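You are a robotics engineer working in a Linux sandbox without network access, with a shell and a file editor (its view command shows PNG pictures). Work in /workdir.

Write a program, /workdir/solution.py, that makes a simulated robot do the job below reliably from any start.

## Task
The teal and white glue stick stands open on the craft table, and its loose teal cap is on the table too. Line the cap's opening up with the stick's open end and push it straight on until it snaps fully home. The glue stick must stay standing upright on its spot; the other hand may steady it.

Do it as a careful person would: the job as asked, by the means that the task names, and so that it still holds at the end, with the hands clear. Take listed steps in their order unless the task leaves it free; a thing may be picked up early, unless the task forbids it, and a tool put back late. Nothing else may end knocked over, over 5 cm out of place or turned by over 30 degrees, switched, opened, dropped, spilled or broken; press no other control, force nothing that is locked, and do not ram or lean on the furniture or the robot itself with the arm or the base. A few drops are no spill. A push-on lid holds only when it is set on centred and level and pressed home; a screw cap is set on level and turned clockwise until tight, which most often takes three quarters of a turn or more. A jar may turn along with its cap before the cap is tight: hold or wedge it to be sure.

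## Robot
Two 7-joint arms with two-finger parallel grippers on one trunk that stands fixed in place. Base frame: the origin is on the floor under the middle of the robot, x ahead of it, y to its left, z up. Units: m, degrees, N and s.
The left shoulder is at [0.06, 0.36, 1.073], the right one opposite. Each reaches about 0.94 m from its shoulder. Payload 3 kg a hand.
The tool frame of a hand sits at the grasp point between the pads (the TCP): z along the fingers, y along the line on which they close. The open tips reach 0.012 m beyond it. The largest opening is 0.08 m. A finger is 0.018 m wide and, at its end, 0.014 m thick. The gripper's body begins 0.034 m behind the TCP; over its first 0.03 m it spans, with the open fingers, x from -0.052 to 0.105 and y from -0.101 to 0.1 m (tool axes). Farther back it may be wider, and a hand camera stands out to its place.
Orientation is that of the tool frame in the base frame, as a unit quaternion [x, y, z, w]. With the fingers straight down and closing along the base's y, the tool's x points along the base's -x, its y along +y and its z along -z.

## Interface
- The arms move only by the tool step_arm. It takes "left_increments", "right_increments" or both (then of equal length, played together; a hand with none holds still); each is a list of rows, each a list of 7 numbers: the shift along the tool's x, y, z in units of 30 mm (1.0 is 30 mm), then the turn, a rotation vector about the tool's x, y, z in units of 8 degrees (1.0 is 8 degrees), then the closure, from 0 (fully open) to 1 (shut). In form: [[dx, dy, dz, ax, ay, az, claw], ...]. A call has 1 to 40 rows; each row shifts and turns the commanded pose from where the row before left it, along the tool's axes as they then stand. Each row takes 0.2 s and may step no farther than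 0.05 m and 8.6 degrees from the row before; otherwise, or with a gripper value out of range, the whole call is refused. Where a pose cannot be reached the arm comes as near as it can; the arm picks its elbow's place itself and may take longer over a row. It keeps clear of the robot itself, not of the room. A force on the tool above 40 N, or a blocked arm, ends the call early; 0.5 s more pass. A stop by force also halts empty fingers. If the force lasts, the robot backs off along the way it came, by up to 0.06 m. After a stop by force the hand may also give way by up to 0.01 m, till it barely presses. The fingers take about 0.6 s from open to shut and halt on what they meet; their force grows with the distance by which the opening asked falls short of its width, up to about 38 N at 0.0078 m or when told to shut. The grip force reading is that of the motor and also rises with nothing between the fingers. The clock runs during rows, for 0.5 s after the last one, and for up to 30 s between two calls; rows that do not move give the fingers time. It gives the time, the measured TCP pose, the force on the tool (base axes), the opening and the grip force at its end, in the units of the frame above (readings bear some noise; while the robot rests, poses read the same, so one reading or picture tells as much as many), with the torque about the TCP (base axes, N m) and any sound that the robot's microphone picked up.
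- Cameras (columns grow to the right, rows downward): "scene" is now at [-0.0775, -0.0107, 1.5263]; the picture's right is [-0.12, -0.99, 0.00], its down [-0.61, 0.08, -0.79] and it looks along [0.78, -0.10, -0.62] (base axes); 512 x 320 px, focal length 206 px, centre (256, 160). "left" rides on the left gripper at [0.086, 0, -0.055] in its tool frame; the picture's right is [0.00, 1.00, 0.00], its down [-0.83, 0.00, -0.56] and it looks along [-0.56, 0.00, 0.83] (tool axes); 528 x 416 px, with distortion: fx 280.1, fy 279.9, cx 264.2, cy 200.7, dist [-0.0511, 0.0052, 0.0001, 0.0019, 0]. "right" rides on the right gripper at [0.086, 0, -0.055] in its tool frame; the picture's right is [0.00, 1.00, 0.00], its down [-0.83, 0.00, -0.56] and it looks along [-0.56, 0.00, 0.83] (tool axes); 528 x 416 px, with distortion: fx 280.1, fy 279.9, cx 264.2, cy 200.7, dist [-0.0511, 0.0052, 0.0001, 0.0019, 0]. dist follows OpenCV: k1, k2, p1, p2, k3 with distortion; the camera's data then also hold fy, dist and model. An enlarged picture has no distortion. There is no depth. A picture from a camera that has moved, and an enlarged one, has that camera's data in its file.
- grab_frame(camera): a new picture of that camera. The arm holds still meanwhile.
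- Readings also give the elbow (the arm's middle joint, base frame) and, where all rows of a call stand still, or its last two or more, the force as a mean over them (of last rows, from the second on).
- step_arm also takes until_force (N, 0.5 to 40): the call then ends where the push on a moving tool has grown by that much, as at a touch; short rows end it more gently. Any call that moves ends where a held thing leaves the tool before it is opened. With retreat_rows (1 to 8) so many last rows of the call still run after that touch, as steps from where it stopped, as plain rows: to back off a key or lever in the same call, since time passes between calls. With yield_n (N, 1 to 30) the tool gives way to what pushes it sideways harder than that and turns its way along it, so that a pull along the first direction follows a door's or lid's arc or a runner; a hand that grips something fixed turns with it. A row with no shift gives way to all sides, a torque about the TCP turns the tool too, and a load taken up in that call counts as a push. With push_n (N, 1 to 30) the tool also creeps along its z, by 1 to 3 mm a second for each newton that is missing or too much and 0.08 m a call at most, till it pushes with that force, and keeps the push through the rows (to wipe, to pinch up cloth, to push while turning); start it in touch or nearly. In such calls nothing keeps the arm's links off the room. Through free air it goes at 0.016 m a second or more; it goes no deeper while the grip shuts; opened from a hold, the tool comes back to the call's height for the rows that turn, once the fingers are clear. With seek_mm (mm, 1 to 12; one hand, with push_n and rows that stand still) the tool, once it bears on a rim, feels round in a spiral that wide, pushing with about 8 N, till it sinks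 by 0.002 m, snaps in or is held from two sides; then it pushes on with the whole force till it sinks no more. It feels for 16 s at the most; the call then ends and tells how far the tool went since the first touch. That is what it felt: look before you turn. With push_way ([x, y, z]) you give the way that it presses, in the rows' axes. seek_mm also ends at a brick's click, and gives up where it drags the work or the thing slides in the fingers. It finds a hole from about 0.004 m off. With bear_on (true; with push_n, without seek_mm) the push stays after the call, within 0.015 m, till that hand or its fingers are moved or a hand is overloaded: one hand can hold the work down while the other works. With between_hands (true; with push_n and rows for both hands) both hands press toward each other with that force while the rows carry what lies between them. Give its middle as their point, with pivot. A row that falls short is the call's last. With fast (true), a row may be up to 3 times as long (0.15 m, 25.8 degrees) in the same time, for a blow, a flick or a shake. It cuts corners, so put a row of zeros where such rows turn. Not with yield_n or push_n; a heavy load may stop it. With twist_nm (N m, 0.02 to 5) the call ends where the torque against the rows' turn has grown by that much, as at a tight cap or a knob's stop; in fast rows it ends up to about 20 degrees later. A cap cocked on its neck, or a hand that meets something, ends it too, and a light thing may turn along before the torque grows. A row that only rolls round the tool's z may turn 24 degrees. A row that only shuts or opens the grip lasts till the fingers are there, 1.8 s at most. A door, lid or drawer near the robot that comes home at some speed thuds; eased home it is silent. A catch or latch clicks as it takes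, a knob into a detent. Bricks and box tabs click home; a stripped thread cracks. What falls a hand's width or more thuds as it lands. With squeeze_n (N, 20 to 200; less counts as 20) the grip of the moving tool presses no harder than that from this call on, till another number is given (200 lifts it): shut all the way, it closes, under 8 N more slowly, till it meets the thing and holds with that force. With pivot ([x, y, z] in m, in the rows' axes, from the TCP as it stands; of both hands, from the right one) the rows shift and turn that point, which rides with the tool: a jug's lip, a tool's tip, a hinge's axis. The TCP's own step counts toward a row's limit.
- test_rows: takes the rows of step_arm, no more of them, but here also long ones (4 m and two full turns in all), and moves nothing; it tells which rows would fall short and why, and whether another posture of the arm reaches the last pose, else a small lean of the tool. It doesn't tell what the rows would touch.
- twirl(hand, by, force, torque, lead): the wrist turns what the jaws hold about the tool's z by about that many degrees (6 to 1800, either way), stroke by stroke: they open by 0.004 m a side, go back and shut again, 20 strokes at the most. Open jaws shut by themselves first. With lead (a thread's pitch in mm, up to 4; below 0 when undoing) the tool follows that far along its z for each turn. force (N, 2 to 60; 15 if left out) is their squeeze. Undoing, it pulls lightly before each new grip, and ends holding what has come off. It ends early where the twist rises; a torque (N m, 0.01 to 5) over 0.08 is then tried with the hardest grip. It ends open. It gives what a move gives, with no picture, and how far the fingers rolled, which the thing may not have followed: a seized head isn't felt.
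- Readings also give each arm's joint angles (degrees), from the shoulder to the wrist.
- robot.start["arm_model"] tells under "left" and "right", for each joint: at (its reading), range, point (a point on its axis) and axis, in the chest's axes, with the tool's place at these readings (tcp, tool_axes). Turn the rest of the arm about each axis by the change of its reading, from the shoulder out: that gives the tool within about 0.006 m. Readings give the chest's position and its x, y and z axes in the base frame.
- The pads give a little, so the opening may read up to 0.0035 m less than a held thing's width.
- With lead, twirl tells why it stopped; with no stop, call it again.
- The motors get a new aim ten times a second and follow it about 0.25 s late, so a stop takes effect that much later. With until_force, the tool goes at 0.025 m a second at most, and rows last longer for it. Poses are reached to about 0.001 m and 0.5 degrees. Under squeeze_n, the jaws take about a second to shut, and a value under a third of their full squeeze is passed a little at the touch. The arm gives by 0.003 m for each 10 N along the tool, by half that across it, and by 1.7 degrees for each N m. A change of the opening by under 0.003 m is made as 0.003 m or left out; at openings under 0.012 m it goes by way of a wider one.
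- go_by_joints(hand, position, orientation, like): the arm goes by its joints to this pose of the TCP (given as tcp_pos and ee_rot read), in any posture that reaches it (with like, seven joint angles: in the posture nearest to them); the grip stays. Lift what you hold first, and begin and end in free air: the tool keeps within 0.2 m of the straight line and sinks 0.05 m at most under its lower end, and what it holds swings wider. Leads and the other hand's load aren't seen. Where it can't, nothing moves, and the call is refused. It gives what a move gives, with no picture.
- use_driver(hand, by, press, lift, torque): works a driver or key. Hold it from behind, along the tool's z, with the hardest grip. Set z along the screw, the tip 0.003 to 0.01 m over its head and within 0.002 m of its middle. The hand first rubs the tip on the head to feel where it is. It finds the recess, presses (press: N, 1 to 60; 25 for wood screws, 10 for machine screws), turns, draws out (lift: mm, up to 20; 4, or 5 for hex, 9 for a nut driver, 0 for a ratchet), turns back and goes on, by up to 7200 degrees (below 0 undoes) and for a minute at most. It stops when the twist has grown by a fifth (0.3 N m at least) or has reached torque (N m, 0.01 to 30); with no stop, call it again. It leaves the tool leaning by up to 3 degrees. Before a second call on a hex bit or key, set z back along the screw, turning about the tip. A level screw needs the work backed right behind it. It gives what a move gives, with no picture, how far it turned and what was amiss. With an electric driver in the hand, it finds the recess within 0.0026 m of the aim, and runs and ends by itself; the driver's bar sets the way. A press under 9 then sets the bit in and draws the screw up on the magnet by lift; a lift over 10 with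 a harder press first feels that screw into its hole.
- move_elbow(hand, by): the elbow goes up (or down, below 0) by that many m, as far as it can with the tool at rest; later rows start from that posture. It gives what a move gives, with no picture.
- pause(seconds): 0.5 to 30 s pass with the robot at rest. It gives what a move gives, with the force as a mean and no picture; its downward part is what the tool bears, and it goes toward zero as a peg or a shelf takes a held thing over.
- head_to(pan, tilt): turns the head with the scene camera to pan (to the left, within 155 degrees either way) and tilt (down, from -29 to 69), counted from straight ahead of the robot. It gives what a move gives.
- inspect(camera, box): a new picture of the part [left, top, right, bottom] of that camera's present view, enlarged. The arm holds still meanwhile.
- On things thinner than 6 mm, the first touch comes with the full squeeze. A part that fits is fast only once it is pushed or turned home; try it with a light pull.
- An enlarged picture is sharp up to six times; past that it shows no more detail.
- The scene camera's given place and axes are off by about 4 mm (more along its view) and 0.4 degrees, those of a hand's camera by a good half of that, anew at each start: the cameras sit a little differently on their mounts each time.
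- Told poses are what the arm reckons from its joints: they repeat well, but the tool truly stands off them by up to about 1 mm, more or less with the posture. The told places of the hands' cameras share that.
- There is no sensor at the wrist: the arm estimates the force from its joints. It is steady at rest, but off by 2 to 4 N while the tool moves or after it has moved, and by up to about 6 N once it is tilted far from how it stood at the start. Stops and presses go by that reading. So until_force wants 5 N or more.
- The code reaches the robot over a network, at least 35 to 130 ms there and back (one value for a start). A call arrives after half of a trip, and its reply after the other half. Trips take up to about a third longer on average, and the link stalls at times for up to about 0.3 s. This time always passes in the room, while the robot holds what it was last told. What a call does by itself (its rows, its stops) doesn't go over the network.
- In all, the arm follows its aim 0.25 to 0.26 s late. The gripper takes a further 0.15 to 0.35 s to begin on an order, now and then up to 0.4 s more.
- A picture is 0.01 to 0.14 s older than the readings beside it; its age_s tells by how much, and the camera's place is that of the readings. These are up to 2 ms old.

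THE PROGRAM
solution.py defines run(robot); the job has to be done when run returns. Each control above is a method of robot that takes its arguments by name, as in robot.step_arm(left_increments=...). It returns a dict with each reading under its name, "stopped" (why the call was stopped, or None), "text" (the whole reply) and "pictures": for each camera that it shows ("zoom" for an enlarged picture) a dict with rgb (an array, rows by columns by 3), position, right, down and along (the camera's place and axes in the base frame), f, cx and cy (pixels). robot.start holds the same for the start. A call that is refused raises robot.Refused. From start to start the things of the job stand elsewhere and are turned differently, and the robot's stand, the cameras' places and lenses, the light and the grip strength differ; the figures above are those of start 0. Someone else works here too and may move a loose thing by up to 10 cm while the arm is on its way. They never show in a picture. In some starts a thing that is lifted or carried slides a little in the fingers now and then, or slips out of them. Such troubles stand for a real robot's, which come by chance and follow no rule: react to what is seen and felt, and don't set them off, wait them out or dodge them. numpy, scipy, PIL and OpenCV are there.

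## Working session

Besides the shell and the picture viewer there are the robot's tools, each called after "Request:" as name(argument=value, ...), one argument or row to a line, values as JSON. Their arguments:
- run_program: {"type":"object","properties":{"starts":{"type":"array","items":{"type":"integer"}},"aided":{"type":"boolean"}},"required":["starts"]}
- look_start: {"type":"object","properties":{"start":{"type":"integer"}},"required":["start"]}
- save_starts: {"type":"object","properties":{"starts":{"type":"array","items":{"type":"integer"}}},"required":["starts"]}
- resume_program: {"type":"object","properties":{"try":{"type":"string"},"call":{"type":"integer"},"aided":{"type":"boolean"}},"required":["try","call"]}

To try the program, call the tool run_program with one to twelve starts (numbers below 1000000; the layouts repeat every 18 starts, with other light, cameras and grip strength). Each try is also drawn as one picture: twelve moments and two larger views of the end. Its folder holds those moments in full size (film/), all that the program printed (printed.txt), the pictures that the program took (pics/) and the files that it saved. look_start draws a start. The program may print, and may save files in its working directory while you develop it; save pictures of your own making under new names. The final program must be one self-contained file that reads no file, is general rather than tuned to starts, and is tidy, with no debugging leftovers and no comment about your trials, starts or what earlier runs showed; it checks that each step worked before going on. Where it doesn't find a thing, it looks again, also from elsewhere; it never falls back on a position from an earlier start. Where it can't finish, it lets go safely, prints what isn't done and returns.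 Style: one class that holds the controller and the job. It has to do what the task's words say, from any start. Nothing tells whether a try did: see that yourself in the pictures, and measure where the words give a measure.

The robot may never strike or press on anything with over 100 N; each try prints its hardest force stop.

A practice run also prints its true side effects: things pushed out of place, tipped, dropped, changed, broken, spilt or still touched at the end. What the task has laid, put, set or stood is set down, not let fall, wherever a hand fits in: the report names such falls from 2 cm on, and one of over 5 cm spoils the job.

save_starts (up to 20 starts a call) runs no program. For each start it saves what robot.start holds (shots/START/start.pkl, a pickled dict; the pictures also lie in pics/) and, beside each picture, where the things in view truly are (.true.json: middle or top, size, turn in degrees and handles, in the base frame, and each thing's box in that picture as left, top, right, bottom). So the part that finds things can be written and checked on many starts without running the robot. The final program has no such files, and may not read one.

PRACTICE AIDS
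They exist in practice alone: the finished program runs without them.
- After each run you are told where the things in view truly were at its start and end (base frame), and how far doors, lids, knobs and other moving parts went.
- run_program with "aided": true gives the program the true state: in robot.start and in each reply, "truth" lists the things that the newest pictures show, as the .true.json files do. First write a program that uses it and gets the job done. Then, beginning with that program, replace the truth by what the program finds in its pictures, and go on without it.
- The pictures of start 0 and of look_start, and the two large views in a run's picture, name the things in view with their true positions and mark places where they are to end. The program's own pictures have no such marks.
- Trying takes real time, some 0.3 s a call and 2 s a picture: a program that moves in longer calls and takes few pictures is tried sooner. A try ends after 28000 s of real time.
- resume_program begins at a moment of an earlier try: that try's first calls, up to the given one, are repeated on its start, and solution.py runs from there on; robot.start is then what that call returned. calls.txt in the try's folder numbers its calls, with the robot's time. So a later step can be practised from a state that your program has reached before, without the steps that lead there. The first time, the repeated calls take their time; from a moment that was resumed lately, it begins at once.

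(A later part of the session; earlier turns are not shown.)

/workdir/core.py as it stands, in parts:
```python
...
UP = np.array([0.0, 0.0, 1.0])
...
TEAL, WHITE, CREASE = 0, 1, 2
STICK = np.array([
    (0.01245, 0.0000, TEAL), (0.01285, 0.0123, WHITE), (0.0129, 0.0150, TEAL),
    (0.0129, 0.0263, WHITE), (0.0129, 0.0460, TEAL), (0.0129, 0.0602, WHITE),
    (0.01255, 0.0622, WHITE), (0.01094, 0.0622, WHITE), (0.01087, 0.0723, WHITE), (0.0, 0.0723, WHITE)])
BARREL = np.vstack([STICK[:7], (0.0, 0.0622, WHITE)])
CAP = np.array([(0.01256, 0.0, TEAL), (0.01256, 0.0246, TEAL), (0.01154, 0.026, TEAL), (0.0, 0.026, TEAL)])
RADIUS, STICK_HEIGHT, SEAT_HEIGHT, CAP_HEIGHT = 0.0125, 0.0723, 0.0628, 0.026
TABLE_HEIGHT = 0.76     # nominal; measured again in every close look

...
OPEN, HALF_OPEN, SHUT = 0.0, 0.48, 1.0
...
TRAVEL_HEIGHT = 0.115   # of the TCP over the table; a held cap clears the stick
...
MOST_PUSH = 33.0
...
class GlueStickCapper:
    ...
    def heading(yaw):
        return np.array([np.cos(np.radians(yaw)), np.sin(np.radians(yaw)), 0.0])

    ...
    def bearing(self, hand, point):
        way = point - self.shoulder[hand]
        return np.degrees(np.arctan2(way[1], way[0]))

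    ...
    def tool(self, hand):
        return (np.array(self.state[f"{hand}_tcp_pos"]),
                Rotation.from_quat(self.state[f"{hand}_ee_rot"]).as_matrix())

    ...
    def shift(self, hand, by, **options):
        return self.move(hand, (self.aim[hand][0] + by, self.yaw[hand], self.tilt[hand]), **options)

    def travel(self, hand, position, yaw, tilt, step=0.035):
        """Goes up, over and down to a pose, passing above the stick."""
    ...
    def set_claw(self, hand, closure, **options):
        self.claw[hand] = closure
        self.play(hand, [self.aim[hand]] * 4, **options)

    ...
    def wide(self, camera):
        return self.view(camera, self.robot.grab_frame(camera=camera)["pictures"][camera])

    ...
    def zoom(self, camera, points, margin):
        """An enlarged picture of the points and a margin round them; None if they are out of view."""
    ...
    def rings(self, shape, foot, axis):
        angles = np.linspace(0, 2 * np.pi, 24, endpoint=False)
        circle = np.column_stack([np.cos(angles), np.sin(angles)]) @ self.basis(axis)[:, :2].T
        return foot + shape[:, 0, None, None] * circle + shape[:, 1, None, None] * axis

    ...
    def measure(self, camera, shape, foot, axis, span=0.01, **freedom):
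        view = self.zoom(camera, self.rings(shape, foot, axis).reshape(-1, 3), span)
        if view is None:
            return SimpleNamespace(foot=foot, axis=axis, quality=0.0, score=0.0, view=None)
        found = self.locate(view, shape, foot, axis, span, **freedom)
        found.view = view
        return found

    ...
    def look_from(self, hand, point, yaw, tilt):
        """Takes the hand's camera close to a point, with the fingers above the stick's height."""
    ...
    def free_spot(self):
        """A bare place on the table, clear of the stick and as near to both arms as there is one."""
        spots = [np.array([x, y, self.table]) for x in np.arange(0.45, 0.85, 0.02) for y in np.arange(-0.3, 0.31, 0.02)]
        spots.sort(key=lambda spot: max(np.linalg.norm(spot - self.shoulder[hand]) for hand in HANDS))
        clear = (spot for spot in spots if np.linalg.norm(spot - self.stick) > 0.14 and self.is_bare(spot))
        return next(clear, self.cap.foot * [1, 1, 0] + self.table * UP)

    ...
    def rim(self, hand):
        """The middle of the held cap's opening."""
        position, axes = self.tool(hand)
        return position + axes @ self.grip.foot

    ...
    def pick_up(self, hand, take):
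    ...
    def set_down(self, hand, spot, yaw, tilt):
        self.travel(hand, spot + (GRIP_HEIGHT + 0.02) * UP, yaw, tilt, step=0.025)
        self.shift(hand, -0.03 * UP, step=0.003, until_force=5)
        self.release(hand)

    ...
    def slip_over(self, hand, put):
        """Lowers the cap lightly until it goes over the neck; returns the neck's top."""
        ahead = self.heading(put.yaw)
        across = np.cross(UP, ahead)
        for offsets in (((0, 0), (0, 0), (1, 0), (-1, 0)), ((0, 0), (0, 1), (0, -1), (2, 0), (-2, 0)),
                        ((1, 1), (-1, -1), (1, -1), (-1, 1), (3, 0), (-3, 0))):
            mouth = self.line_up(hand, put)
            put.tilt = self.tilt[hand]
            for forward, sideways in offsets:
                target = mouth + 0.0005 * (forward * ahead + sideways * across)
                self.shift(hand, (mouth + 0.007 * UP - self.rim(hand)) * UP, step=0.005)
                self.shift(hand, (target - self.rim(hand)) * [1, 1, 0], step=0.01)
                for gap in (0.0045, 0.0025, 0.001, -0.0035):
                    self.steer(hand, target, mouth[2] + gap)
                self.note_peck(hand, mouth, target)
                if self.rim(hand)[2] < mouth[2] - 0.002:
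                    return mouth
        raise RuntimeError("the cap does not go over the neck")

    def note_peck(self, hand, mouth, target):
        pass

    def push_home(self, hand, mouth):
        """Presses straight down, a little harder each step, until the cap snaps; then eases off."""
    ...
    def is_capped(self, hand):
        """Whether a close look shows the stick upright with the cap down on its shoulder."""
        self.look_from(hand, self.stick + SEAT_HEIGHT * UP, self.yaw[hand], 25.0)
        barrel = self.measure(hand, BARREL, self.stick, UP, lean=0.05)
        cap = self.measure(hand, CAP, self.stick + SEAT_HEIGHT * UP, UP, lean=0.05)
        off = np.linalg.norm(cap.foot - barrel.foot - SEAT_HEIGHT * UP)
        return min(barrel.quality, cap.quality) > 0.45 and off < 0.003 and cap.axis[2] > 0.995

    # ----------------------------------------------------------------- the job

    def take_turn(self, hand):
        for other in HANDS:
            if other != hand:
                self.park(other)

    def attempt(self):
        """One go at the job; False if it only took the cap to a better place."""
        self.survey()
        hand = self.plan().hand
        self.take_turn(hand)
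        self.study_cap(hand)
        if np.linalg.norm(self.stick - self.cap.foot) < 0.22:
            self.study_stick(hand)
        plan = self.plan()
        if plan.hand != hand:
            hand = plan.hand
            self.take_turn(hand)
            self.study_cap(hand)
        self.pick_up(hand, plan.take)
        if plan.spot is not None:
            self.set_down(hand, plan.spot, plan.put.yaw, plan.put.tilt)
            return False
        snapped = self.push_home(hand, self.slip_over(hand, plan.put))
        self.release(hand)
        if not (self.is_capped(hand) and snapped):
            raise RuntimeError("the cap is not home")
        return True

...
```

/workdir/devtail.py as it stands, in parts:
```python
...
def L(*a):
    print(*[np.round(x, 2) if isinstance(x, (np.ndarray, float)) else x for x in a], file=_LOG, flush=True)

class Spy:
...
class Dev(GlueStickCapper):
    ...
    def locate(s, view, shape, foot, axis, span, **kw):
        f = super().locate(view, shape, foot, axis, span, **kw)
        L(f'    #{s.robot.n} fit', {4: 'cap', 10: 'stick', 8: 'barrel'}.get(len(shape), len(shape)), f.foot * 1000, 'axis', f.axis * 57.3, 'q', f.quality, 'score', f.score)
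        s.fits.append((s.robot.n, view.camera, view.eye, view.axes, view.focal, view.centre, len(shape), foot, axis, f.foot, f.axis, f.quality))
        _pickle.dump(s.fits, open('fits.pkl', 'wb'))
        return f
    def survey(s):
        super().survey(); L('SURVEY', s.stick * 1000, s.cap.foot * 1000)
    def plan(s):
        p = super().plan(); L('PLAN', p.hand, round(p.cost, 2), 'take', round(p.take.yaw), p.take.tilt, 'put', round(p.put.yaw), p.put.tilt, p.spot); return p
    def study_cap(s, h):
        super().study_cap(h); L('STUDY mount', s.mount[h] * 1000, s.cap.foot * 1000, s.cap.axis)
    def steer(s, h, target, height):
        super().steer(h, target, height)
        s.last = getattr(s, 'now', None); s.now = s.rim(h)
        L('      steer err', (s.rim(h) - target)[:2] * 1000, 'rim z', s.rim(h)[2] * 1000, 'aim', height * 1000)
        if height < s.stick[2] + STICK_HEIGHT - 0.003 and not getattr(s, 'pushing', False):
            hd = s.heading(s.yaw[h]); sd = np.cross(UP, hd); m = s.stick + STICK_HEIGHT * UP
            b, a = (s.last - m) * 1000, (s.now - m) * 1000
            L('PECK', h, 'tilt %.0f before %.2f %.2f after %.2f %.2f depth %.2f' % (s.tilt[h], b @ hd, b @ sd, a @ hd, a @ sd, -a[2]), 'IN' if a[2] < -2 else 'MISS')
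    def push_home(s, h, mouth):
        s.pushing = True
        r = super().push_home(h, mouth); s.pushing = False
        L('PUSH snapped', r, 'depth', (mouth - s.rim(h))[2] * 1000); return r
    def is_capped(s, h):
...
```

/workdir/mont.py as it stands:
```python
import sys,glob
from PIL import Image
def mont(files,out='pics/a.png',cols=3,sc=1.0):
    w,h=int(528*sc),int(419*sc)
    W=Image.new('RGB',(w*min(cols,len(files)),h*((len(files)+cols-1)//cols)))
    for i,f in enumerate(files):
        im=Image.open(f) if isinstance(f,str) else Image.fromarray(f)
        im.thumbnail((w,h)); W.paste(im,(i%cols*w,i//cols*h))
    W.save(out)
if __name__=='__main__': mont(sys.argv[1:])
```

```bash
cd /workdir && grep -E "PECK|PUSH|CAPPED|SETBACK|PLAN" runs/007*/log.txt | cut -c6-200; cut -c1-170 runs/007_start3/log.txt | sed -n '12,200p'
```

```text
007_start1/log.txt:PLAN right 2.11 take 0 -5.0 put 23 -5.0 None
007_start1/log.txt:PLAN right 1.99 take 0 -5.0 put 23 -5.0 None
007_start1/log.txt:PECK right tilt -5 before -0.52 -0.42 after -0.05 -0.08 depth 2.64 IN
007_start1/log.txt:PUSH snapped True depth 9.54
007_start1/log.txt:CAPPED True
007_start16/log.txt:PLAN left 0.0 take -32 10.0 put -8 10.0 None
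007_start16/log.txt:PLAN left 0.0 take -31 10.0 put -8 10.0 None
007_start16/log.txt:PECK left tilt 10 before 0.11 -0.17 after -0.04 0.21 depth 3.72 IN
007_start16/log.txt:PUSH snapped True depth 9.33
007_start16/log.txt:CAPPED True
007_start3/log.txt:PLAN left 0.96 take -33 25.0 put -1 25.0 None
007_start3/log.txt:PLAN left 1.09 take -33 30.0 put -1 30.0 None
007_start3/log.txt:PECK left tilt 30 before 0.15 -0.62 after 0.17 0.67 depth 4.09 IN
007_start3/log.txt:PUSH snapped True depth 9.79
007_start3/log.txt:CAPPED False
007_start3/log.txt:SETBACK RuntimeError('the cap is not home')
007_start8/log.txt:PLAN right 0.0 take 16 0.0 put 31 0.0 [0.65 0.   0.76]
007_start8/log.txt:PLAN right 0.0 take 16 0.0 put 31 0.0 [0.65 0.   0.76]
007_start8/log.txt:PLAN left 0.75 take -31 25.0 put -13 25.0 None
007_start8/log.txt:PLAN left 0.75 take -31 25.0 put -13 25.0 None
007_start8/log.txt:PECK left tilt 25 before 0.06 -0.75 after 0.02 0.78 depth 3.98 IN
007_start8/log.txt:PUSH snapped True depth 9.18
007_start8/log.txt:CAPPED True
  #13 t=15.8 left [ 780.7 -100.4  810.2] F [-1.2, 2.2, -3.3] open 42.2 0.1  
    #14 fit cap [ 780.92 -101.09  761.1 ] axis [ 4.00e-02 -7.00e-02  5.73e+01] q 0.97 score 0.84
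  #15 t=18.1 left [ 780.6 -101.5  780.7] F [-2.1, 0.3, -1.3] open 42.2 0.1 {'until_force': 8} 
  #16 t=20.2 left [ 780.8 -101.4  780.9] F [-0.3, 1.2, -1.5] open 24.7 26.9 {'squeeze_n': 30} 
    #17 fit cap [ 780.7  -102.03  760.99] axis [ 3.00e-02 -2.50e-01  5.73e+01] q 0.71 score 0.83
  #18 t=25.5 left [788.1 346.8 877.5] F [-0.8, 0.0, -1.7] open 24.7 26.9  
    #19 fit cap [788.17 345.47 857.61] axis [ 0.1  -0.22 57.3 ] q 0.75 score 0.91
    #20 fit stick [794.89 343.5  760.94] axis [ 2.00e-02 -7.00e-02  5.73e+01] q 0.78 score 0.77
  #21 t=26.7 left [794.  344.8 877.9] F [-0.8, -0.8, -2.3] open 24.7 27.1  
    #22 fit cap [793.97 343.85 857.51] axis [ 0.11 -0.23 57.3 ] q 0.75 score 0.9
    #23 fit stick [794.93 343.43 760.41] axis [ 1.00e-02 -8.00e-02  5.73e+01] q 0.75 score 0.8
  #24 t=28.6 left [794.1 344.4 859.6] F [-0.8, 1.5, -1.1] open 24.7 27.4  
  #25 t=29.5 left [795.1 344.8 859.9] F [-0.8, 1.2, -1.3] open 24.7 26.6  
  #26 t=30.7 left [795.1 344.7 857. ] F [-0.3, 0.8, -0.8] open 24.7 27.5  
      steer err [0.14 0.28] rim z 836.61 aim 837.21
  #27 t=31.9 left [794.9 344.9 855.3] F [0.5, 1.4, -0.8] open 24.7 26.9  
      steer err [-0.06  0.48] rim z 834.91 aim 835.21
  #28 t=32.8 left [795.1 343.8 853.9] F [1.1, 1.1, -0.9] open 24.7 26.8  
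      steer err [ 0.14 -0.62] rim z 833.51 aim 833.71
  #29 t=34.2 left [795.1 345.1 849. ] F [-0.3, -1.0, -1.5] open 24.7 26.9  
      steer err [0.18 0.67] rim z 828.61 aim 829.21
PECK left tilt 30 before 0.15 -0.62 after 0.17 0.67 depth 4.09 IN
  #30 t=35.4 left [795.2 344.8 846.5] F [-1.5, -0.6, -1.1] open 24.7 27.0  
      steer err [ 0.1  -0.29] rim z 826.11 aim 827.21
  #31 t=36.5 left [795.2 344.8 844.7] F [-0.9, 0.4, -1.2] open 24.7 27.1  
      steer err [ 0.1  -0.26] rim z 824.31 aim 825.21
  #32 t=37.7 left [795.2 344.6 844.5] F [-0.6, 0.6, 1.0] open 24.7 26.8  
      steer err [ 0.1  -0.46] rim z 824.11 aim 823.21
  #33 t=38.8 left [795.  344.7 844.5] F [-0.9, -0.2, 4.3] open 24.7 26.2  
      steer err [-0.06 -0.39] rim z 824.11 aim 821.21
  #34 t=40.0 left [795.4 344.6 844.4] F [-1.6, -1.3, 7.2] open 24.7 27.0  
      steer err [ 0.39 -0.49] rim z 824.01 aim 819.21
  #35 t=41.2 left [795.3 344.6 844.4] F [-0.5, -1.0, 10.1] open 24.7 26.8  
      steer err [ 0.29 -0.49] rim z 824.01 aim 817.21
  #36 t=42.3 left [795.3 344.6 844.3] F [-1.1, -0.9, 13.3] open 24.7 27.1  
      steer err [ 0.33 -0.49] rim z 823.91 aim 815.21
  #37 t=43.5 left [795.5 344.6 844.2] F [-2.1, -0.8, 16.2] open 24.7 27.3  
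      steer err [ 0.62 -0.49] rim z 823.81 aim 813.21
  #38 t=44.6 left [795.5 344.2 843.4] F [0.4, -1.6, 17.3] open 24.7 27.0  {'heard': 'snap'}
      steer err [ 0.62 -0.93] rim z 823.02 aim 811.21
  #39 t=45.8 left [795.1 344.5 843.4] F [1.6, -1.0, 12.4] open 24.7 26.8  
      steer err [ 0.26 -0.6 ] rim z 823.01 aim 814.21
  #40 t=47.0 left [794.4 345.3 843.4] F [1.8, -3.0, 7.7] open 24.7 26.7  
      steer err [-0.54  0.13] rim z 823.02 aim 817.21
  #41 t=48.1 left [794.2 345.9 843.3] F [1.4, -2.0, 3.6] open 24.7 26.8  
      steer err [-0.85  0.77] rim z 822.91 aim 820.21
  #42 t=49.3 left [793.7 346.5 843.3] F [0.5, -1.6, 1.0] open 24.7 26.8  
      steer err [-1.36  1.37] rim z 822.91 aim 822.41
PUSH snapped True depth 9.79
  #43 t=50.9 left [793.9 346.4 842.5] F [0.1, 0.1, -2.5] open 41.8 0.2  
  #44 t=52.2 left [794.5 346.5 875.1] F [0.7, 1.0, -1.8] open 41.8 0.1  
  #45 t=53.2 left [785.1 343.5 894.9] F [0.9, 1.2, -0.8] open 41.8 0.0  
    #46 fit barrel [792.74 346.25 760.8 ] axis [ 2.00e-02 -9.00e-02  5.73e+01] q 0.74 score 0.47
    #47 fit cap [791.3  346.02 814.68] axis [9.100e-01 5.000e-02 5.729e+01] q 0.23 score 0.65
CAPPED False
SETBACK RuntimeError('the cap is not home')
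```

```bash
cd /workdir && ls runs/007_start3/pics | tr '\n' ' '; python3 mont.py runs/007_start3/pics/0{14,17,22,23,46,47}_zoom.png 2>&1 | tail -1; for s in 1 8 16; do grep -A40 PECK runs/007_start$s/log.txt | cut -c1-130 | grep -v "^  #"; done
```

```text
000_left.json 000_left.png 000_right.json 000_right.png 000_scene.json 000_scene.png 001_left.json 001_left.png 002_right.json 002_right.png 003_scene.json 003_scene.png 004_zoom.json 004_zoom.png 005_zoom.json 005_zoom.png 009_zoom.json 009_zoom.png 011_zoom.json 011_zoom.png 014_zoom.json 014_zoom.png 016_zoom.json 016_zoom.png 020_zoom.json 020_zoom.png 023_zoom.json 023_zoom.png 024_zoom.json 024_zoom.png 026_zoom.json 026_zoom.png 027_zoom.json 027_zoom.png 055_zoom.json 055_zoom.png 056_zoom.json 056_zoom.png FileNotFoundError: [Errno 2] No such file or directory: 'runs/007_start3/pics/017_zoom.png'
PECK right tilt -5 before -0.52 -0.42 after -0.05 -0.08 depth 2.64 IN
      steer err [-0.1 -0.1] rim z 827.96 aim 827.6
      steer err [-0.1  0. ] rim z 826.56 aim 825.6
      steer err [-0.1  0. ] rim z 824.66 aim 823.6
      steer err [0.23 0.25] rim z 824.56 aim 821.6
      steer err [0.62 0.19] rim z 824.56 aim 819.6
      steer err [0.67 0.16] rim z 824.46 aim 817.6
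      steer err [0.67 0.16] rim z 824.36 aim 815.6
      steer err [0.67 0.06] rim z 823.46 aim 813.6
      steer err [0.32 0.02] rim z 823.56 aim 816.6
      steer err [-0.03 -0.04] rim z 823.46 aim 819.6
      steer err [-1.8 -0.5] rim z 823.56 aim 822.6
PUSH snapped True depth 9.54
    #43 fit barrel [729.26 -73.56 760.91] axis [-4.00e-02 -5.00e-02  5.73e+01] q 0.74 score 0.52
    #44 fit cap [729.58 -73.63 823.33] axis [1.80e-01 3.00e-02 5.73e+01] q 0.86 score 0.9
CAPPED True
PECK left tilt 25 before 0.06 -0.75 after 0.02 0.78 depth 3.98 IN
      steer err [-0.1  0. ] rim z 825.87 aim 826.34
      steer err [ 0.  -0.1] rim z 823.77 aim 824.34
      steer err [ 0.34 -0.41] rim z 823.67 aim 822.34
      steer err [ 0.54 -0.71] rim z 823.57 aim 820.34
      steer err [ 0.42 -0.42] rim z 823.57 aim 818.34
      steer err [ 0.45 -0.52] rim z 823.47 aim 816.34
      steer err [ 0.25 -0.42] rim z 823.47 aim 814.34
      steer err [ 0.4  -0.43] rim z 823.37 aim 812.34
      steer err [ 0.57 -0.44] rim z 823.28 aim 810.34
      steer err [ 0.5  -0.73] rim z 822.27 aim 808.34
      steer err [ 0.29 -0.1 ] rim z 822.58 aim 811.34
      steer err [-0.07  0.13] rim z 822.68 aim 814.34
      steer err [-0.8   0.77] rim z 822.87 aim 817.34
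      steer err [-0.98  1.02] rim z 822.77 aim 820.34
      steer err [-0.74  0.91] rim z 822.67 aim 822.27
PUSH snapped True depth 9.18
    #67 fit barrel [886.01 171.2  759.72] axis [5.00e-02 6.00e-02 5.73e+01] q 0.72 score 0.53
    #68 fit cap [885.5  171.33 822.31] axis [ 0.78 -0.16 57.29] q 0.79 score 0.67
CAPPED True
PECK left tilt 10 before 0.11 -0.17 after -0.04 0.21 depth 3.72 IN
      steer err [ 0.  -0.1] rim z 825.56 aim 826.29
      steer err [-0.1 -0.1] rim z 824.06 aim 824.29
      steer err [ 0.24 -0.1 ] rim z 823.56 aim 822.29
      steer err [ 0.27 -0.24] rim z 823.66 aim 820.29
      steer err [ 0.31 -0.24] rim z 823.66 aim 818.29
      steer err [ 0.51 -0.04] rim z 823.56 aim 816.29
      steer err [ 0.55 -0.05] rim z 823.46 aim 814.29
      steer err [ 0.61 -0.01] rim z 822.46 aim 812.29
      steer err [ 0.61 -0.11] rim z 822.46 aim 815.29
      steer err [0.31 0.19] rim z 822.46 aim 818.29
      steer err [-1.22 -0.21] rim z 822.46 aim 821.29
      steer err [-0.97  0.06] rim z 822.46 aim 821.96
PUSH snapped True depth 9.33
    #44 fit barrel [705.95 268.92 759.53] axis [3.00e-02 2.60e-01 5.73e+01] q 0.74 score 0.47
    #45 fit cap [705.44 269.28 822.37] axis [ 0.31  0.21 57.3 ] q 0.88 score 0.66
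CAPPED True
```

```bash
cd /workdir && python3 mont.py runs/007_start3/pics/0{16,20,26,27,55,56}_zoom.png
```

```text
(no output)
```

View /workdir/pics/a.png

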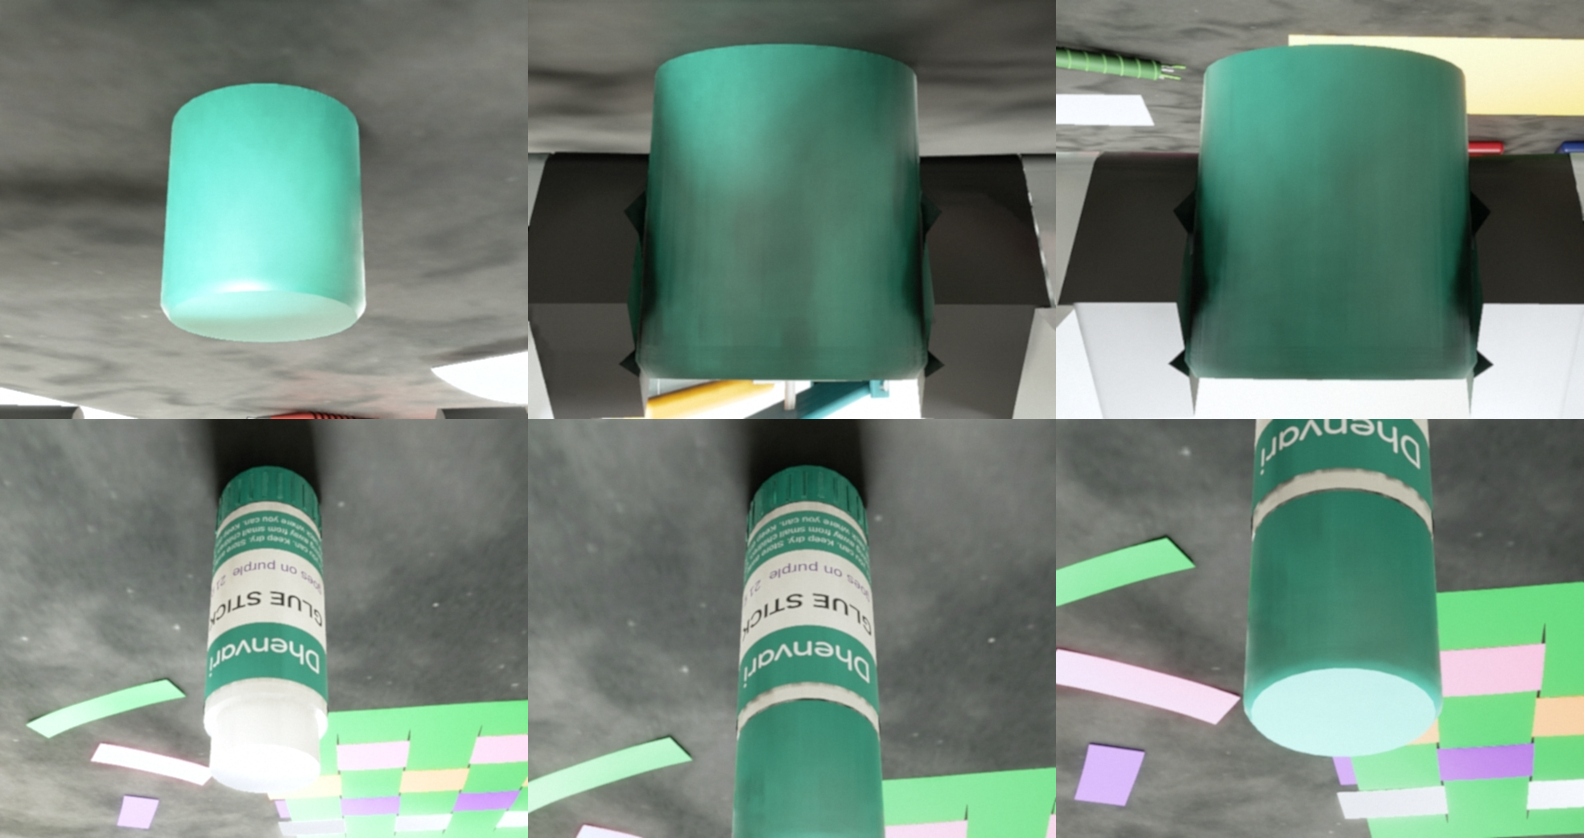

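```bash
cd /workdir && python3 - <<'EOF'
s=open('core.py').read()
s=s.replace('''BARREL = np.vstack([STICK[:7], (0.0, 0.0622, WHITE)])
''','')
s=s.replace('''TABLE_HEIGHT = 0.76 ''','''CAPPED = np.vstack([STICK[:6], CAP + (0, SEAT_HEIGHT, 0)])
TABLE_HEIGHT = 0.76 ''')
a=s.index('    def push_home'); b=s.index('    # ----------------------------------------------------------------- the job')
s=s[:a]+'''    def push_home(self, hand):
        """Presses straight down, a little harder each step, until the cap snaps; then eases off."""
        rest = self.state[f"{hand}_contact_force"][2]
        start, unloaded = self.rim(hand), self.aim[hand][0]
        snapped = False
        for depth in np.arange(0.002, 0.036, 0.002):
            self.steer(hand, start, start[2] - depth)
            snapped = "snap" in str(self.state.get("heard"))
            if snapped or self.state[f"{hand}_contact_force"][2] - rest > MOST_PUSH:
                break
        self.shift(hand, np.r_[unloaded[:2], self.tool(hand)[0][2]] - self.aim[hand][0], step=0.002)
        return snapped

    def is_capped(self, hand):
        """Whether a close look shows the stick upright with the cap down on its shoulder."""
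        self.look_from(hand, self.stick + SEAT_HEIGHT * UP, self.yaw[hand], 25.0)
        whole = self.measure(hand, CAPPED, self.stick, UP, lean=0.05)
        if whole.quality < 0.4 or whole.axis[2] < 0.995:
            return False
        cap = self.fit(whole.view, CAP, whole.foot + SEAT_HEIGHT * whole.axis, whole.axis, reaches=(5, 3, 2))
        return cap.quality > 0.4 and abs(cap.foot[2] - whole.foot[2] - SEAT_HEIGHT) < 0.0015

'''+s[b:]
s=s.replace('''        snapped = self.push_home(hand, self.slip_over(hand, plan.put))
''','''        self.slip_over(hand, plan.put)
        snapped = self.push_home(hand)
''')
s=s.replace('''                self.note_peck(hand, mouth, target)
''','').replace('''    def note_peck(self, hand, mouth, target):
        pass

''','').replace('''                    return mouth
        raise''','''                    return
        raise''').replace('until it goes over the neck; returns the neck\'s top.','until it goes over the neck.')
open('core.py','w').write(s)
d=open('devtail.py').read()
d=d.replace('''    def push_home(s, h, mouth):
        s.pushing = True
        r = super().push_home(h, mouth); s.pushing = False
        L('PUSH snapped', r, 'depth', (mouth - s.rim(h))[2] * 1000); return r''','''    def push_home(s, h):
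        s.pushing = True; a = s.rim(h)
        r = super().push_home(h); s.pushing = False
        L('PUSH snapped', r, 'depth', (s.stick[2] + STICK_HEIGHT - s.rim(h)[2]) * 1000, 'drift', (s.rim(h) - a)[:2] * 1000, 'F', s.state[h + '_contact_force']); return r
    def fit(s, view, shape, foot, axis, **kw):
        f = super().fit(view, shape, foot, axis, **kw)
        if kw.get('reaches') == (5, 3, 2): L('    seat fit', f.foot * 1000, f.quality)
        return f''')
d=d.replace("{4: 'cap', 10: 'stick', 8: 'barrel'}.get(len(shape), len(shape))","'cap' if shape is CAP else 'stick' if shape is STICK else 'capped' if shape is CAPPED else 'other'")
open('devtail.py','w').write(d)
EOF
cat > exp2.py <<'EOF'

def run(robot):
    g = Dev(Spy(robot)); data = []
    def truth():
        for cam in (h, 'scene'):
            r = g.robot.grab_frame(camera=cam)
            for t in r.get('truth') or []:
                if isinstance(t, dict) and t['name'] == 'glue stick cap':
                    L('TRUTH', t); return t
        L('no truth', str(r.get('truth'))[:300])
    def shoot(tag):
        g.look_from(h, g.cap.foot, g.bearing(h, g.cap.foot), 0.0)
        t = truth(); mid = np.array(t['centre'])
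        for turn, tilt in ((0, 30.), (-40, 10.), (40, 10.), (0, -15.), (90, 10.)):
            g.look_from(h, mid, g.bearing(h, mid) + turn, tilt)
            v = g.zoom(h, g.rings(CAP, mid - 0.013 * UP, UP).reshape(-1, 3), 0.02)
            data.append((tag, t, v))
        g.travel(h, np.array([0.5, -0.15, 1.0]), 0.0, 0.0)
        data.append((tag + ' wide', t, g.wide(h)))
        _pickle.dump(data, open('views.pkl', 'wb'))
        return mid
    g.survey(); h = 'right'; g.take_turn(h); g.study_cap(h)
    spot = g.free_spot(); N = SimpleNamespace
    shoot('up')
    g.pick_up(h, N(yaw=g.bearing(h, g.cap.foot), tilt=30.))
    yaw = g.bearing(h, spot) + 90
    g.set_down(h, spot, yaw, -45.)
    g.cap = N(foot=spot, axis=g.heading(yaw))
    mid = shoot('lying')
    axis = g.heading(yaw)
    g.cap = N(foot=mid - 0.013 * axis, axis=axis)
    g.look_from(h, mid, yaw - 90, 10.0)
    g.cap = g.measure(h, CAP, g.cap.foot, axis, lean=0.3)
    yaw = np.degrees(np.arctan2(g.cap.axis[1], g.cap.axis[0]))
    g.pick_up(h, N(yaw=yaw, tilt=30.))
    g.set_down(h, spot, yaw, -45.)
    g.cap = N(foot=spot, axis=-UP)
    mid = shoot('down')
    g.cap = N(foot=mid + 0.013 * UP, axis=-UP)
    g.pick_up(h, N(yaw=g.bearing(h, mid), tilt=0.))
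    g.travel(h, spot + [0.03, -0.05, TRAVEL_HEIGHT], g.yaw[h], 20.)
    g.set_claw(h, OPEN); g.robot.pause(seconds=3)
    shoot('dropped')
    g.travel(h, np.array([0.7, -0.36, 1.0]), 0.0, 0.0)
    g.shift(h, np.array([0.25, 0, 0])); L(g.state['text'][:600]); L('aim', g.aim[h][0])
    g.shift(h, np.array([-0.25, 0, 0])); L('aim', g.aim[h][0])
EOF
cat core.py devtail.py exp2.py > solution.py
```

```text
(no output)
```

Request:
run_program(
  starts=[7,17],
  aided=true,
)

```text
start 7: the program crashed; ended at 129 s after 85 calls; force stops 0; side effects: glue/cap tipped; picture: runs/008_start7/film.png
truly, at the start (base frame, m): teal glue stick middle [0.79, 0.226, 0.796], turned -160.0 degrees; glue stick cap middle [0.78, -0.1, 0.773], turned -90.0 degrees; teal glue stick knob middle [0.79, 0.226, 0.767], turned to -0.0 degrees (shut 0.0, open 540.0); middle table drawer middle [0.77, 0.0, 0.66], slid to 0.0 (shut 0.0, open 0.32); folded white sheet middle [0.964, -0.012, 0.762], its own corners [[1.017, 0.101, 0.76], [1.057, -0.102, 0.76], [1.056, -0.104, 0.761], [1.013, 0.102, 0.761]], 52% lying open; green paper offcut middle [0.885, 0.275, 0.761], its own corners [[0.865, 0.304, 0.761], [0.895, 0.241, 0.762], [0.905, 0.246, 0.762], [0.876, 0.309, 0.761]], 100% lying open; red mechanical pencil middle [1.004, -0.187, 0.764], turned 114.0 degrees; lamp head middle [0.934, 0.357, 1.208], turned to 0.0 degrees (shut 0.0, open 45.0)
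truly, at the end (base frame, m): 
truly, parts that move: teal glue stick knob turns from 0 (shut) to 540 (open) degrees: -0 at the start, -0 to -0 on the way, -0 at the end; middle table drawer slides from 0 (shut) to 320 (open) mm: 0 at the start, 0 to 0 on the way, 0 at the end; lamp head turns from 0 (shut) to 45 (open) degrees: 0 at the start, 0 to 0 on the way, 0 at the end; right table drawer slides from 0 (shut) to 320 (open) mm: 0 at the start, 0 to 0 on the way, 0 at the end; pencil button slides from 0 (shut) to 2 (open) mm: -0 at the start, -0 to -0 on the way, -0 at the end
Traceback (most recent call last):
  File "solution.py", line 881, in run
    shoot('dropped')
    ~~~~~^^^^^^^^^^^
  File "solution.py", line 851, in shoot
    t = truth(); mid = np.array(t['centre'])
                                ~^^^^^^^^^^
TypeError: 'NoneType' object is not subscriptable

start 17: the program crashed; ended at 96 s after 63 calls; force stops 0; side effects: glue/cap tipped; picture: runs/008_start17/film.png
truly, at the start (base frame, m): teal glue stick middle [0.827, 0.264, 0.796], turned 5.0 degrees; glue stick cap middle [0.73, -0.05, 0.773], turned -90.0 degrees; lamp head middle [0.884, 0.407, 1.208], turned to 0.0 degrees (shut 0.0, open 45.0); red mechanical pencil middle [0.954, -0.137, 0.764], turned 114.0 degrees; teal glue stick knob middle [0.827, 0.264, 0.767], turned to -0.0 degrees (shut 0.0, open 540.0); folded white sheet middle [0.914, 0.038, 0.762], its own corners [[0.967, 0.151, 0.76], [1.007, -0.052, 0.76], [1.006, -0.054, 0.761], [0.963, 0.152, 0.761]], 52% lying open; middle table drawer middle [0.72, 0.05, 0.66], slid to 0.0 (shut 0.0, open 0.32); green paper offcut middle [0.835, 0.325, 0.761], its own corners [[0.815, 0.354, 0.761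], [0.845, 0.291, 0.762], [0.855, 0.296, 0.762], [0.826, 0.359, 0.761]], 100% lying open
truly, at the end (base frame, m): 
truly, parts that move: lamp head turns from 0 (shut) to 45 (open) degrees: 0 at the start, 0 to 0 on the way, 0 at the end; teal glue stick knob turns from 0 (shut) to 540 (open) degrees: -0 at the start, -0 to -0 on the way, -0 at the end; middle table drawer slides from 0 (shut) to 320 (open) mm: 0 at the start, 0 to 0 on the way, 0 at the end; right table drawer slides from 0 (shut) to 320 (open) mm: 0 at the start, 0 to 0 on the way, 0 at the end; pencil button slides from 0 (shut) to 2 (open) mm: -0 at the start, -0 to -0 on the way, -0 at the end
Traceback (most recent call last):
  File "solution.py", line 876, in run
    mid = shoot('down')
  File "solution.py", line 851, in shoot
    t = truth(); mid = np.array(t['centre'])
                                ~^^^^^^^^^^
TypeError: 'NoneType' object is not subscriptable
```

```bash
cd /workdir && for s in 7 17; do cut -c1-260 runs/008_start$s/log.txt | sed -n '9,200p'; echo; done
```

```text
STUDY mount [ 0.14  0.97 -1.57] [780.39 -99.99 760.99] [0. 0. 1.]
  #13 t=12.0 right [ 778.6 -100.6  876.4] F [0.0, -0.4, -1.4] open 80.0 0.0  
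TRUTH {'name': 'glue stick cap', 'centre': [0.78, -0.1, 0.773], 'size': [0.025, 0.025, 0.026], 'yaw': -90.0, 'tilt': 0, 'foot_top_z': [0.76, 0.786]}
  #15 t=13.9 right [ 717.8 -122.4  876.1] F [1.3, 0.6, -0.8] open 80.0 0.1  
  #17 t=16.1 right [766.  -95.3 875.9] F [1.6, 0.3, -1.1] open 80.0 0.0  
  #19 t=19.4 right [ 773.2 -113.2  875.6] F [-0.7, 0.0, -1.2] open 80.0 0.0  
  #21 t=21.6 right [ 752.1 -110.1  876.2] F [0.2, -1.2, -1.0] open 80.0 0.0  
  #23 t=25.3 right [ 784.9 -114.   876. ] F [-0.4, 0.0, -0.5] open 80.0 0.2  
  #25 t=29.3 right [ 500.  -151.   999.9] F [1.9, 0.4, -1.3] open 80.0 0.1  
  #27 t=32.4 right [780.6 -99.8 811.9] F [1.3, 1.7, -0.6] open 42.0 0.1  
    #28 fit cap [780.07 -99.88 760.97] axis [-7.00e-02  4.00e-02  5.73e+01] q 0.95 score 0.83
  #29 t=34.7 right [780.4 -99.6 780.4] F [1.0, 0.3, -0.5] open 42.0 0.1 {'until_force': 8} 
  #30 t=36.4 right [780.4 -99.6 780.4] F [1.1, 0.5, -0.4] open 25.2 31.8 {'squeeze_n': 30} 
    #31 fit cap [ 780.5  -100.01  761.3 ] axis [-0.21  0.12 57.3 ] q 0.69 score 0.83
  #32 t=42.7 right [ 6.502e+02 -1.000e-01  8.006e+02] F [2.4, 1.7, -1.9] open 25.2 32.4  
  #33 t=45.5 right [ 6.499e+02 -4.000e-01  7.781e+02] F [3.5, 0.2, -1.8] open 25.2 31.9 {'until_force': 5} {'stopped': "stopped in row 11 (right hand): the force on the tool changed by as much as was asked; the commanded pose now lies on the row's line, as far
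  #34 t=47.2 right [ 6.500e+02 -3.000e-01  7.781e+02] F [3.8, 0.2, -1.9] open 41.2 0.0  
  #35 t=49.4 right [ 6.501e+02 -5.000e-01  8.759e+02] F [4.0, 0.4, -1.2] open 41.2 0.0  
  #36 t=53.2 right [648.2  -1.2 876.2] F [0.1, 0.6, -2.5] open 41.2 0.0  
TRUTH {'name': 'glue stick cap', 'centre': [0.647, -0.008, 0.773], 'size': [0.025, 0.025, 0.026], 'yaw': 32.0, 'tilt': 90, 'foot_top_z': [0.755, 0.791]}
  #38 t=55.0 right [591.  -42.2 876.1] F [1.5, 0.2, -1.3] open 41.2 0.1  
  #40 t=57.3 right [632.7  -6.3 876.2] F [1.4, -0.3, -1.1] open 41.2 0.1  
  #42 t=60.5 right [643.2 -21.8 876.2] F [0.8, -1.5, -1.1] open 41.2 0.1  
  #44 t=62.8 right [672.4   7.4 875.8] F [1.6, -1.6, -2.1] open 41.2 0.1  
  #46 t=66.4 right [655.  -20.  876.9] F [0.3, -1.5, -0.4] open 41.2 0.1  
  #48 t=70.9 right [ 501.  -151.2  999.8] F [0.8, 0.0, 0.2] open 41.2 0.1  
  #50 t=73.2 right [634.7 -15.3 875.9] F [0.0, -0.1, -0.5] open 41.2 0.1  
    #51 fit cap [654.13 -19.19 773.98] axis [-30.06  48.78  -0.15] q 1.0 score 0.78
  #52 t=77.3 right [644.8  -2.3 811.7] F [-1.3, -1.2, 0.0] open 41.2 0.1  
    #53 fit cap [653.7  -19.25 774.16] axis [-30.06  48.78  -0.14] q 0.67 score 0.69
  #54 t=79.5 right [643.6  -2.5 779.2] F [-2.2, -2.7, 0.3] open 41.2 0.1 {'until_force': 8} 
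  #55 t=81.3 right [643.5  -2.5 779.2] F [-2.3, -2.6, 0.5] open 24.9 32.0 {'squeeze_n': 30} 
    #56 fit cap [653.52 -19.48 774.13] axis [-30.12  48.75   0.11] q 0.98 score 0.59
  #57 t=84.4 right [6.504e+02 6.000e-01 8.015e+02] F [3.6, 2.1, -1.6] open 24.9 31.5  
  #58 t=87.4 right [650.3   1.4 775.8] F [4.8, 1.0, -2.5] open 24.9 32.3 {'until_force': 5} {'stopped': "stopped in row 12 (right hand): the force on the tool changed by as much as was asked; the commanded pose now lies on the row's line, as far along as the t
  #59 t=89.2 right [650.4   1.3 775.8] F [4.8, 0.9, -2.5] open 41.8 0.0  
  #60 t=91.3 right [650.8   0.  875.3] F [3.8, 0.0, -1.3] open 41.8 0.2  
  #61 t=95.1 right [648.4  -2.3 875.2] F [-0.2, -0.4, -0.7] open 41.8 0.1  
TRUTH {'name': 'glue stick cap', 'centre': [0.651, 0.003, 0.773], 'size': [0.025, 0.025, 0.026], 'yaw': 72.0, 'tilt': 180, 'foot_top_z': [0.76, 0.786]}
  #63 t=96.9 right [594.3 -32.8 875.5] F [0.1, 0.0, -1.7] open 41.8 0.0  
  #65 t=99.2 right [636.4   4.2 875. ] F [1.6, -0.5, -1.1] open 41.8 0.0  
  #67 t=102.4 right [646.7 -11.7 875.4] F [0.1, -0.8, 0.7] open 41.8 0.1  
  #69 t=104.7 right [675.9  18.1 875.7] F [0.7, -2.3, -1.1] open 41.8 0.0  
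  #71 t=108.3 right [659.  -10.7 875.3] F [0.6, -0.2, -0.3] open 41.8 0.1  
  #73 t=112.8 right [ 500.3 -153.   998.1] F [0.6, 1.4, -0.6] open 41.8 0.1  
  #75 t=115.7 right [650.7   2.9 810.3] F [2.2, -0.2, -0.6] open 41.8 0.1  
    #76 fit cap [653.36   3.91 784.71] axis [-2.00e-02  4.00e-02 -5.73e+01] q 0.51 score 0.89
  #77 t=117.9 right [653.9   3.5 779.3] F [-0.3, -0.3, -0.3] open 41.8 0.1 {'until_force': 8} 
  #78 t=119.7 right [653.9   3.5 779.4] F [-0.2, -0.4, -0.4] open 25.8 32.0 {'squeeze_n': 30} 
    #79 fit cap [652.55   3.99 785.79] axis [  3.27  -1.52 -57.19] q 0.56 score 0.84
  #80 t=121.8 right [680.4 -51.3 874.8] F [0.4, -0.3, -1.6] open 25.8 32.1  
  #81 t=123.9 right [680.4 -51.1 874.9] F [0.3, 0.0, -1.4] open 80.0 0.0  
  #82 t=127.5 right [680.4 -51.1 874.9] F [0.3, 0.1, -1.5] open 80.0 0.1 {'seconds': 3} 
  #83 t=128.9 right [660.2   8.1 875. ] F [0.4, 1.0, -1.3] open 80.0 0.0  
no truth []

STUDY mount [-1.31 -1.34  4.47] [730.07 -49.67 760.44] [0. 0. 1.]
  #13 t=11.8 right [727.7 -50.7 875.5] F [1.5, 0.3, -1.0] open 79.9 0.0  
TRUTH {'name': 'glue stick cap', 'centre': [0.73, -0.05, 0.773], 'size': [0.025, 0.025, 0.026], 'yaw': -90.0, 'tilt': 0, 'foot_top_z': [0.76, 0.786]}
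  #15 t=13.6 right [670.5 -77.6 875.8] F [1.9, -1.9, -0.7] open 79.9 0.0  
  #17 t=15.9 right [716.1 -45.7 875.3] F [0.7, -1.6, -1.1] open 79.9 0.1  
  #19 t=19.2 right [724.4 -63.3 875.2] F [0.9, -0.7, -0.4] open 79.9 0.0  
  #21 t=21.5 right [729.4 -50.9 875. ] F [0.7, -0.2, -0.9] open 79.9 0.0  
  #23 t=25.2 right [735.8 -63.1 875.5] F [0.6, -0.2, -1.1] open 79.9 0.1  
  #25 t=29.4 right [ 499.9 -151.6  999.6] F [0.8, 0.4, 0.8] open 79.9 0.2  
  #27 t=32.5 right [730.2 -49.9 811.3] F [2.2, -3.4, -1.6] open 42.0 0.1  
    #28 fit cap [729.5  -49.68 760.29] axis [-0.1 -0.2 57.3] q 0.95 score 0.92
  #29 t=34.9 right [728.7 -50.1 779.5] F [3.4, -2.0, -1.4] open 42.0 0.1 {'until_force': 8} 
  #30 t=37.0 right [728.8 -50.1 779.5] F [3.3, -2.1, -1.4] open 25.0 29.3 {'squeeze_n': 30} 
    #31 fit cap [729.79 -49.64 760.55] axis [-0.21 -0.28 57.3 ] q 0.69 score 0.81
  #32 t=43.1 right [ 6.097e+02 -5.000e-01  7.998e+02] F [-0.5, -0.1, -2.4] open 25.0 29.0  
  #33 t=45.8 right [ 6.097e+02 -2.000e-01  7.787e+02] F [-0.6, -0.5, -1.9] open 25.0 28.9 {'until_force': 5} {'stopped': "stopped in row 10 (right hand): the force on the tool changed by as much as was asked; the commanded pose now lies on the row's line, as f
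  #34 t=47.6 right [ 6.098e+02 -2.000e-01  7.787e+02] F [-0.5, -0.7, -1.9] open 42.0 0.1  
  #35 t=49.8 right [609.8  -0.9 875.4] F [0.0, 0.2, -2.4] open 42.0 0.1  
  #36 t=53.6 right [608.2  -1.7 875.8] F [1.2, 0.2, -1.6] open 42.0 0.2  
TRUTH {'name': 'glue stick cap', 'centre': [0.606, -0.008, 0.773], 'size': [0.025, 0.025, 0.026], 'yaw': 34.0, 'tilt': 90, 'foot_top_z': [0.755, 0.79]}
  #38 t=55.5 right [551.2 -43.9 875.8] F [4.0, -1.0, -1.1] open 42.0 0.0  
  #40 t=57.8 right [591.3  -6.7 875.8] F [0.6, -0.4, -0.4] open 42.0 0.1  
  #42 t=61.0 right [602.  -22.3 875.7] F [1.2, -0.1, -0.9] open 42.0 0.1  
  #44 t=63.3 right [630.1   7.7 875.5] F [0.6, 0.8, -0.2] open 42.0 0.1  
  #46 t=67.0 right [613.6 -20.2 876. ] F [1.6, -0.8, -0.1] open 42.0 0.1  
  #48 t=71.5 right [ 500.2 -150.5 1000.4] F [0.4, -0.3, -0.7] open 42.0 0.1  
  #50 t=73.7 right [594.9 -15.6 876.4] F [1.8, -1.8, -0.3] open 42.0 0.0  
    #51 fit cap [612.8  -18.5  773.17] axis [-31.49  47.87   0.09] q 1.0 score 0.69
  #52 t=77.8 right [602.4  -2.6 811.1] F [1.5, -1.2, 0.0] open 42.0 0.0  
    #53 fit cap [613.14 -19.05 773.16] axis [-31.53  47.85   0.15] q 0.82 score 0.76
  #54 t=80.1 right [603.2  -2.4 778.5] F [2.2, -1.0, 0.0] open 42.0 0.0 {'until_force': 8} 
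  #55 t=82.1 right [603.1  -2.5 778.5] F [2.2, -1.0, 0.1] open 24.7 29.3 {'squeeze_n': 30} 
    #56 fit cap [613.95 -18.62 773.18] axis [-31.45  47.89   0.75] q 1.0 score 0.69
  #57 t=85.2 right [6.106e+02 7.000e-01 8.005e+02] F [0.6, -0.7, -3.2] open 24.7 29.4  
  #58 t=88.0 right [6.105e+02 4.000e-01 7.748e+02] F [0.1, -0.2, -1.4] open 24.7 28.9 {'until_force': 5} {'stopped': "stopped in row 11 (right hand): the force on the tool changed by as much as was asked; the commanded pose now lies on the row's line, as far a
  #59 t=89.8 right [6.105e+02 4.000e-01 7.748e+02] F [0.0, -0.2, -1.7] open 41.5 0.1  
  #60 t=92.0 right [ 6.102e+02 -3.000e-01  8.759e+02] F [0.1, -0.6, -2.4] open 41.5 0.0  
  #61 t=95.9 right [607.4  -1.4 875.7] F [1.8, 0.4, -2.1] open 41.5 0.1  
no truth []
```

View /workdir/runs/008_start17/film.png

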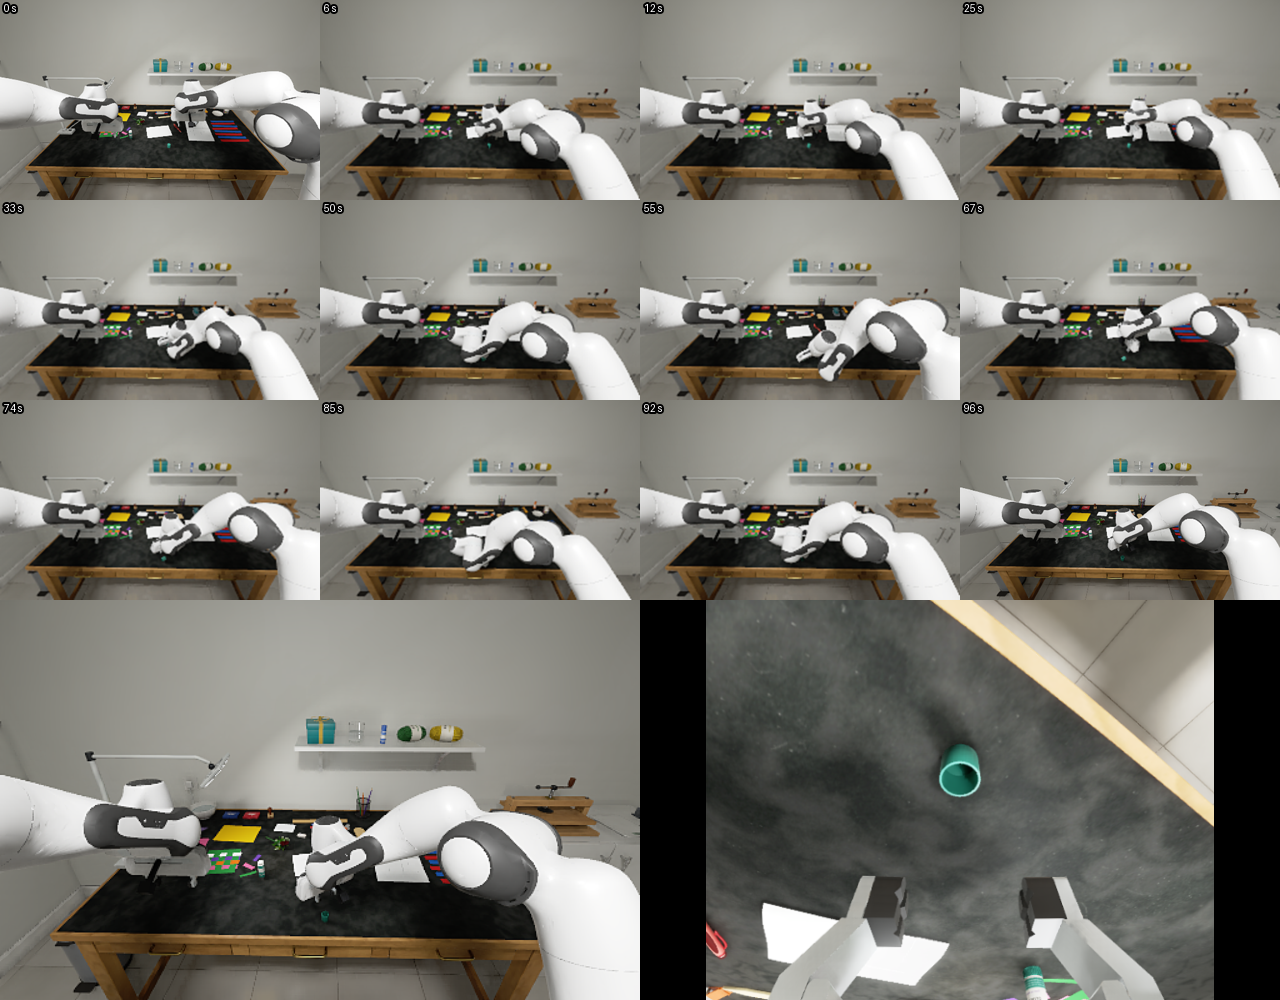

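```bash
cd /workdir && python3 - <<'EOF'
import pickle,numpy as np
from mont import mont
d=pickle.load(open('runs/008_start7/views.pkl','rb'))
ims=[v.image.clip(0,255).astype(np.uint8) for tag,t,v in d]
mont(ims,cols=6,sc=0.55)
EOF
ls runs/008_start7/film runs/008_start7/pics | tail -22 | tr '\n' ' '
```

```text
076_right.json 076_right.png 078_zoom.json 078_zoom.png 080_zoom.json 080_zoom.png 083_zoom.json 083_zoom.png 085_zoom.json 085_zoom.png 088_zoom.json 088_zoom.png 090_right.json 090_right.png 093_zoom.json 093_zoom.png 096_zoom.json 096_zoom.png 103_right.json 103_right.png 104_scene.json 104_scene.png 
```

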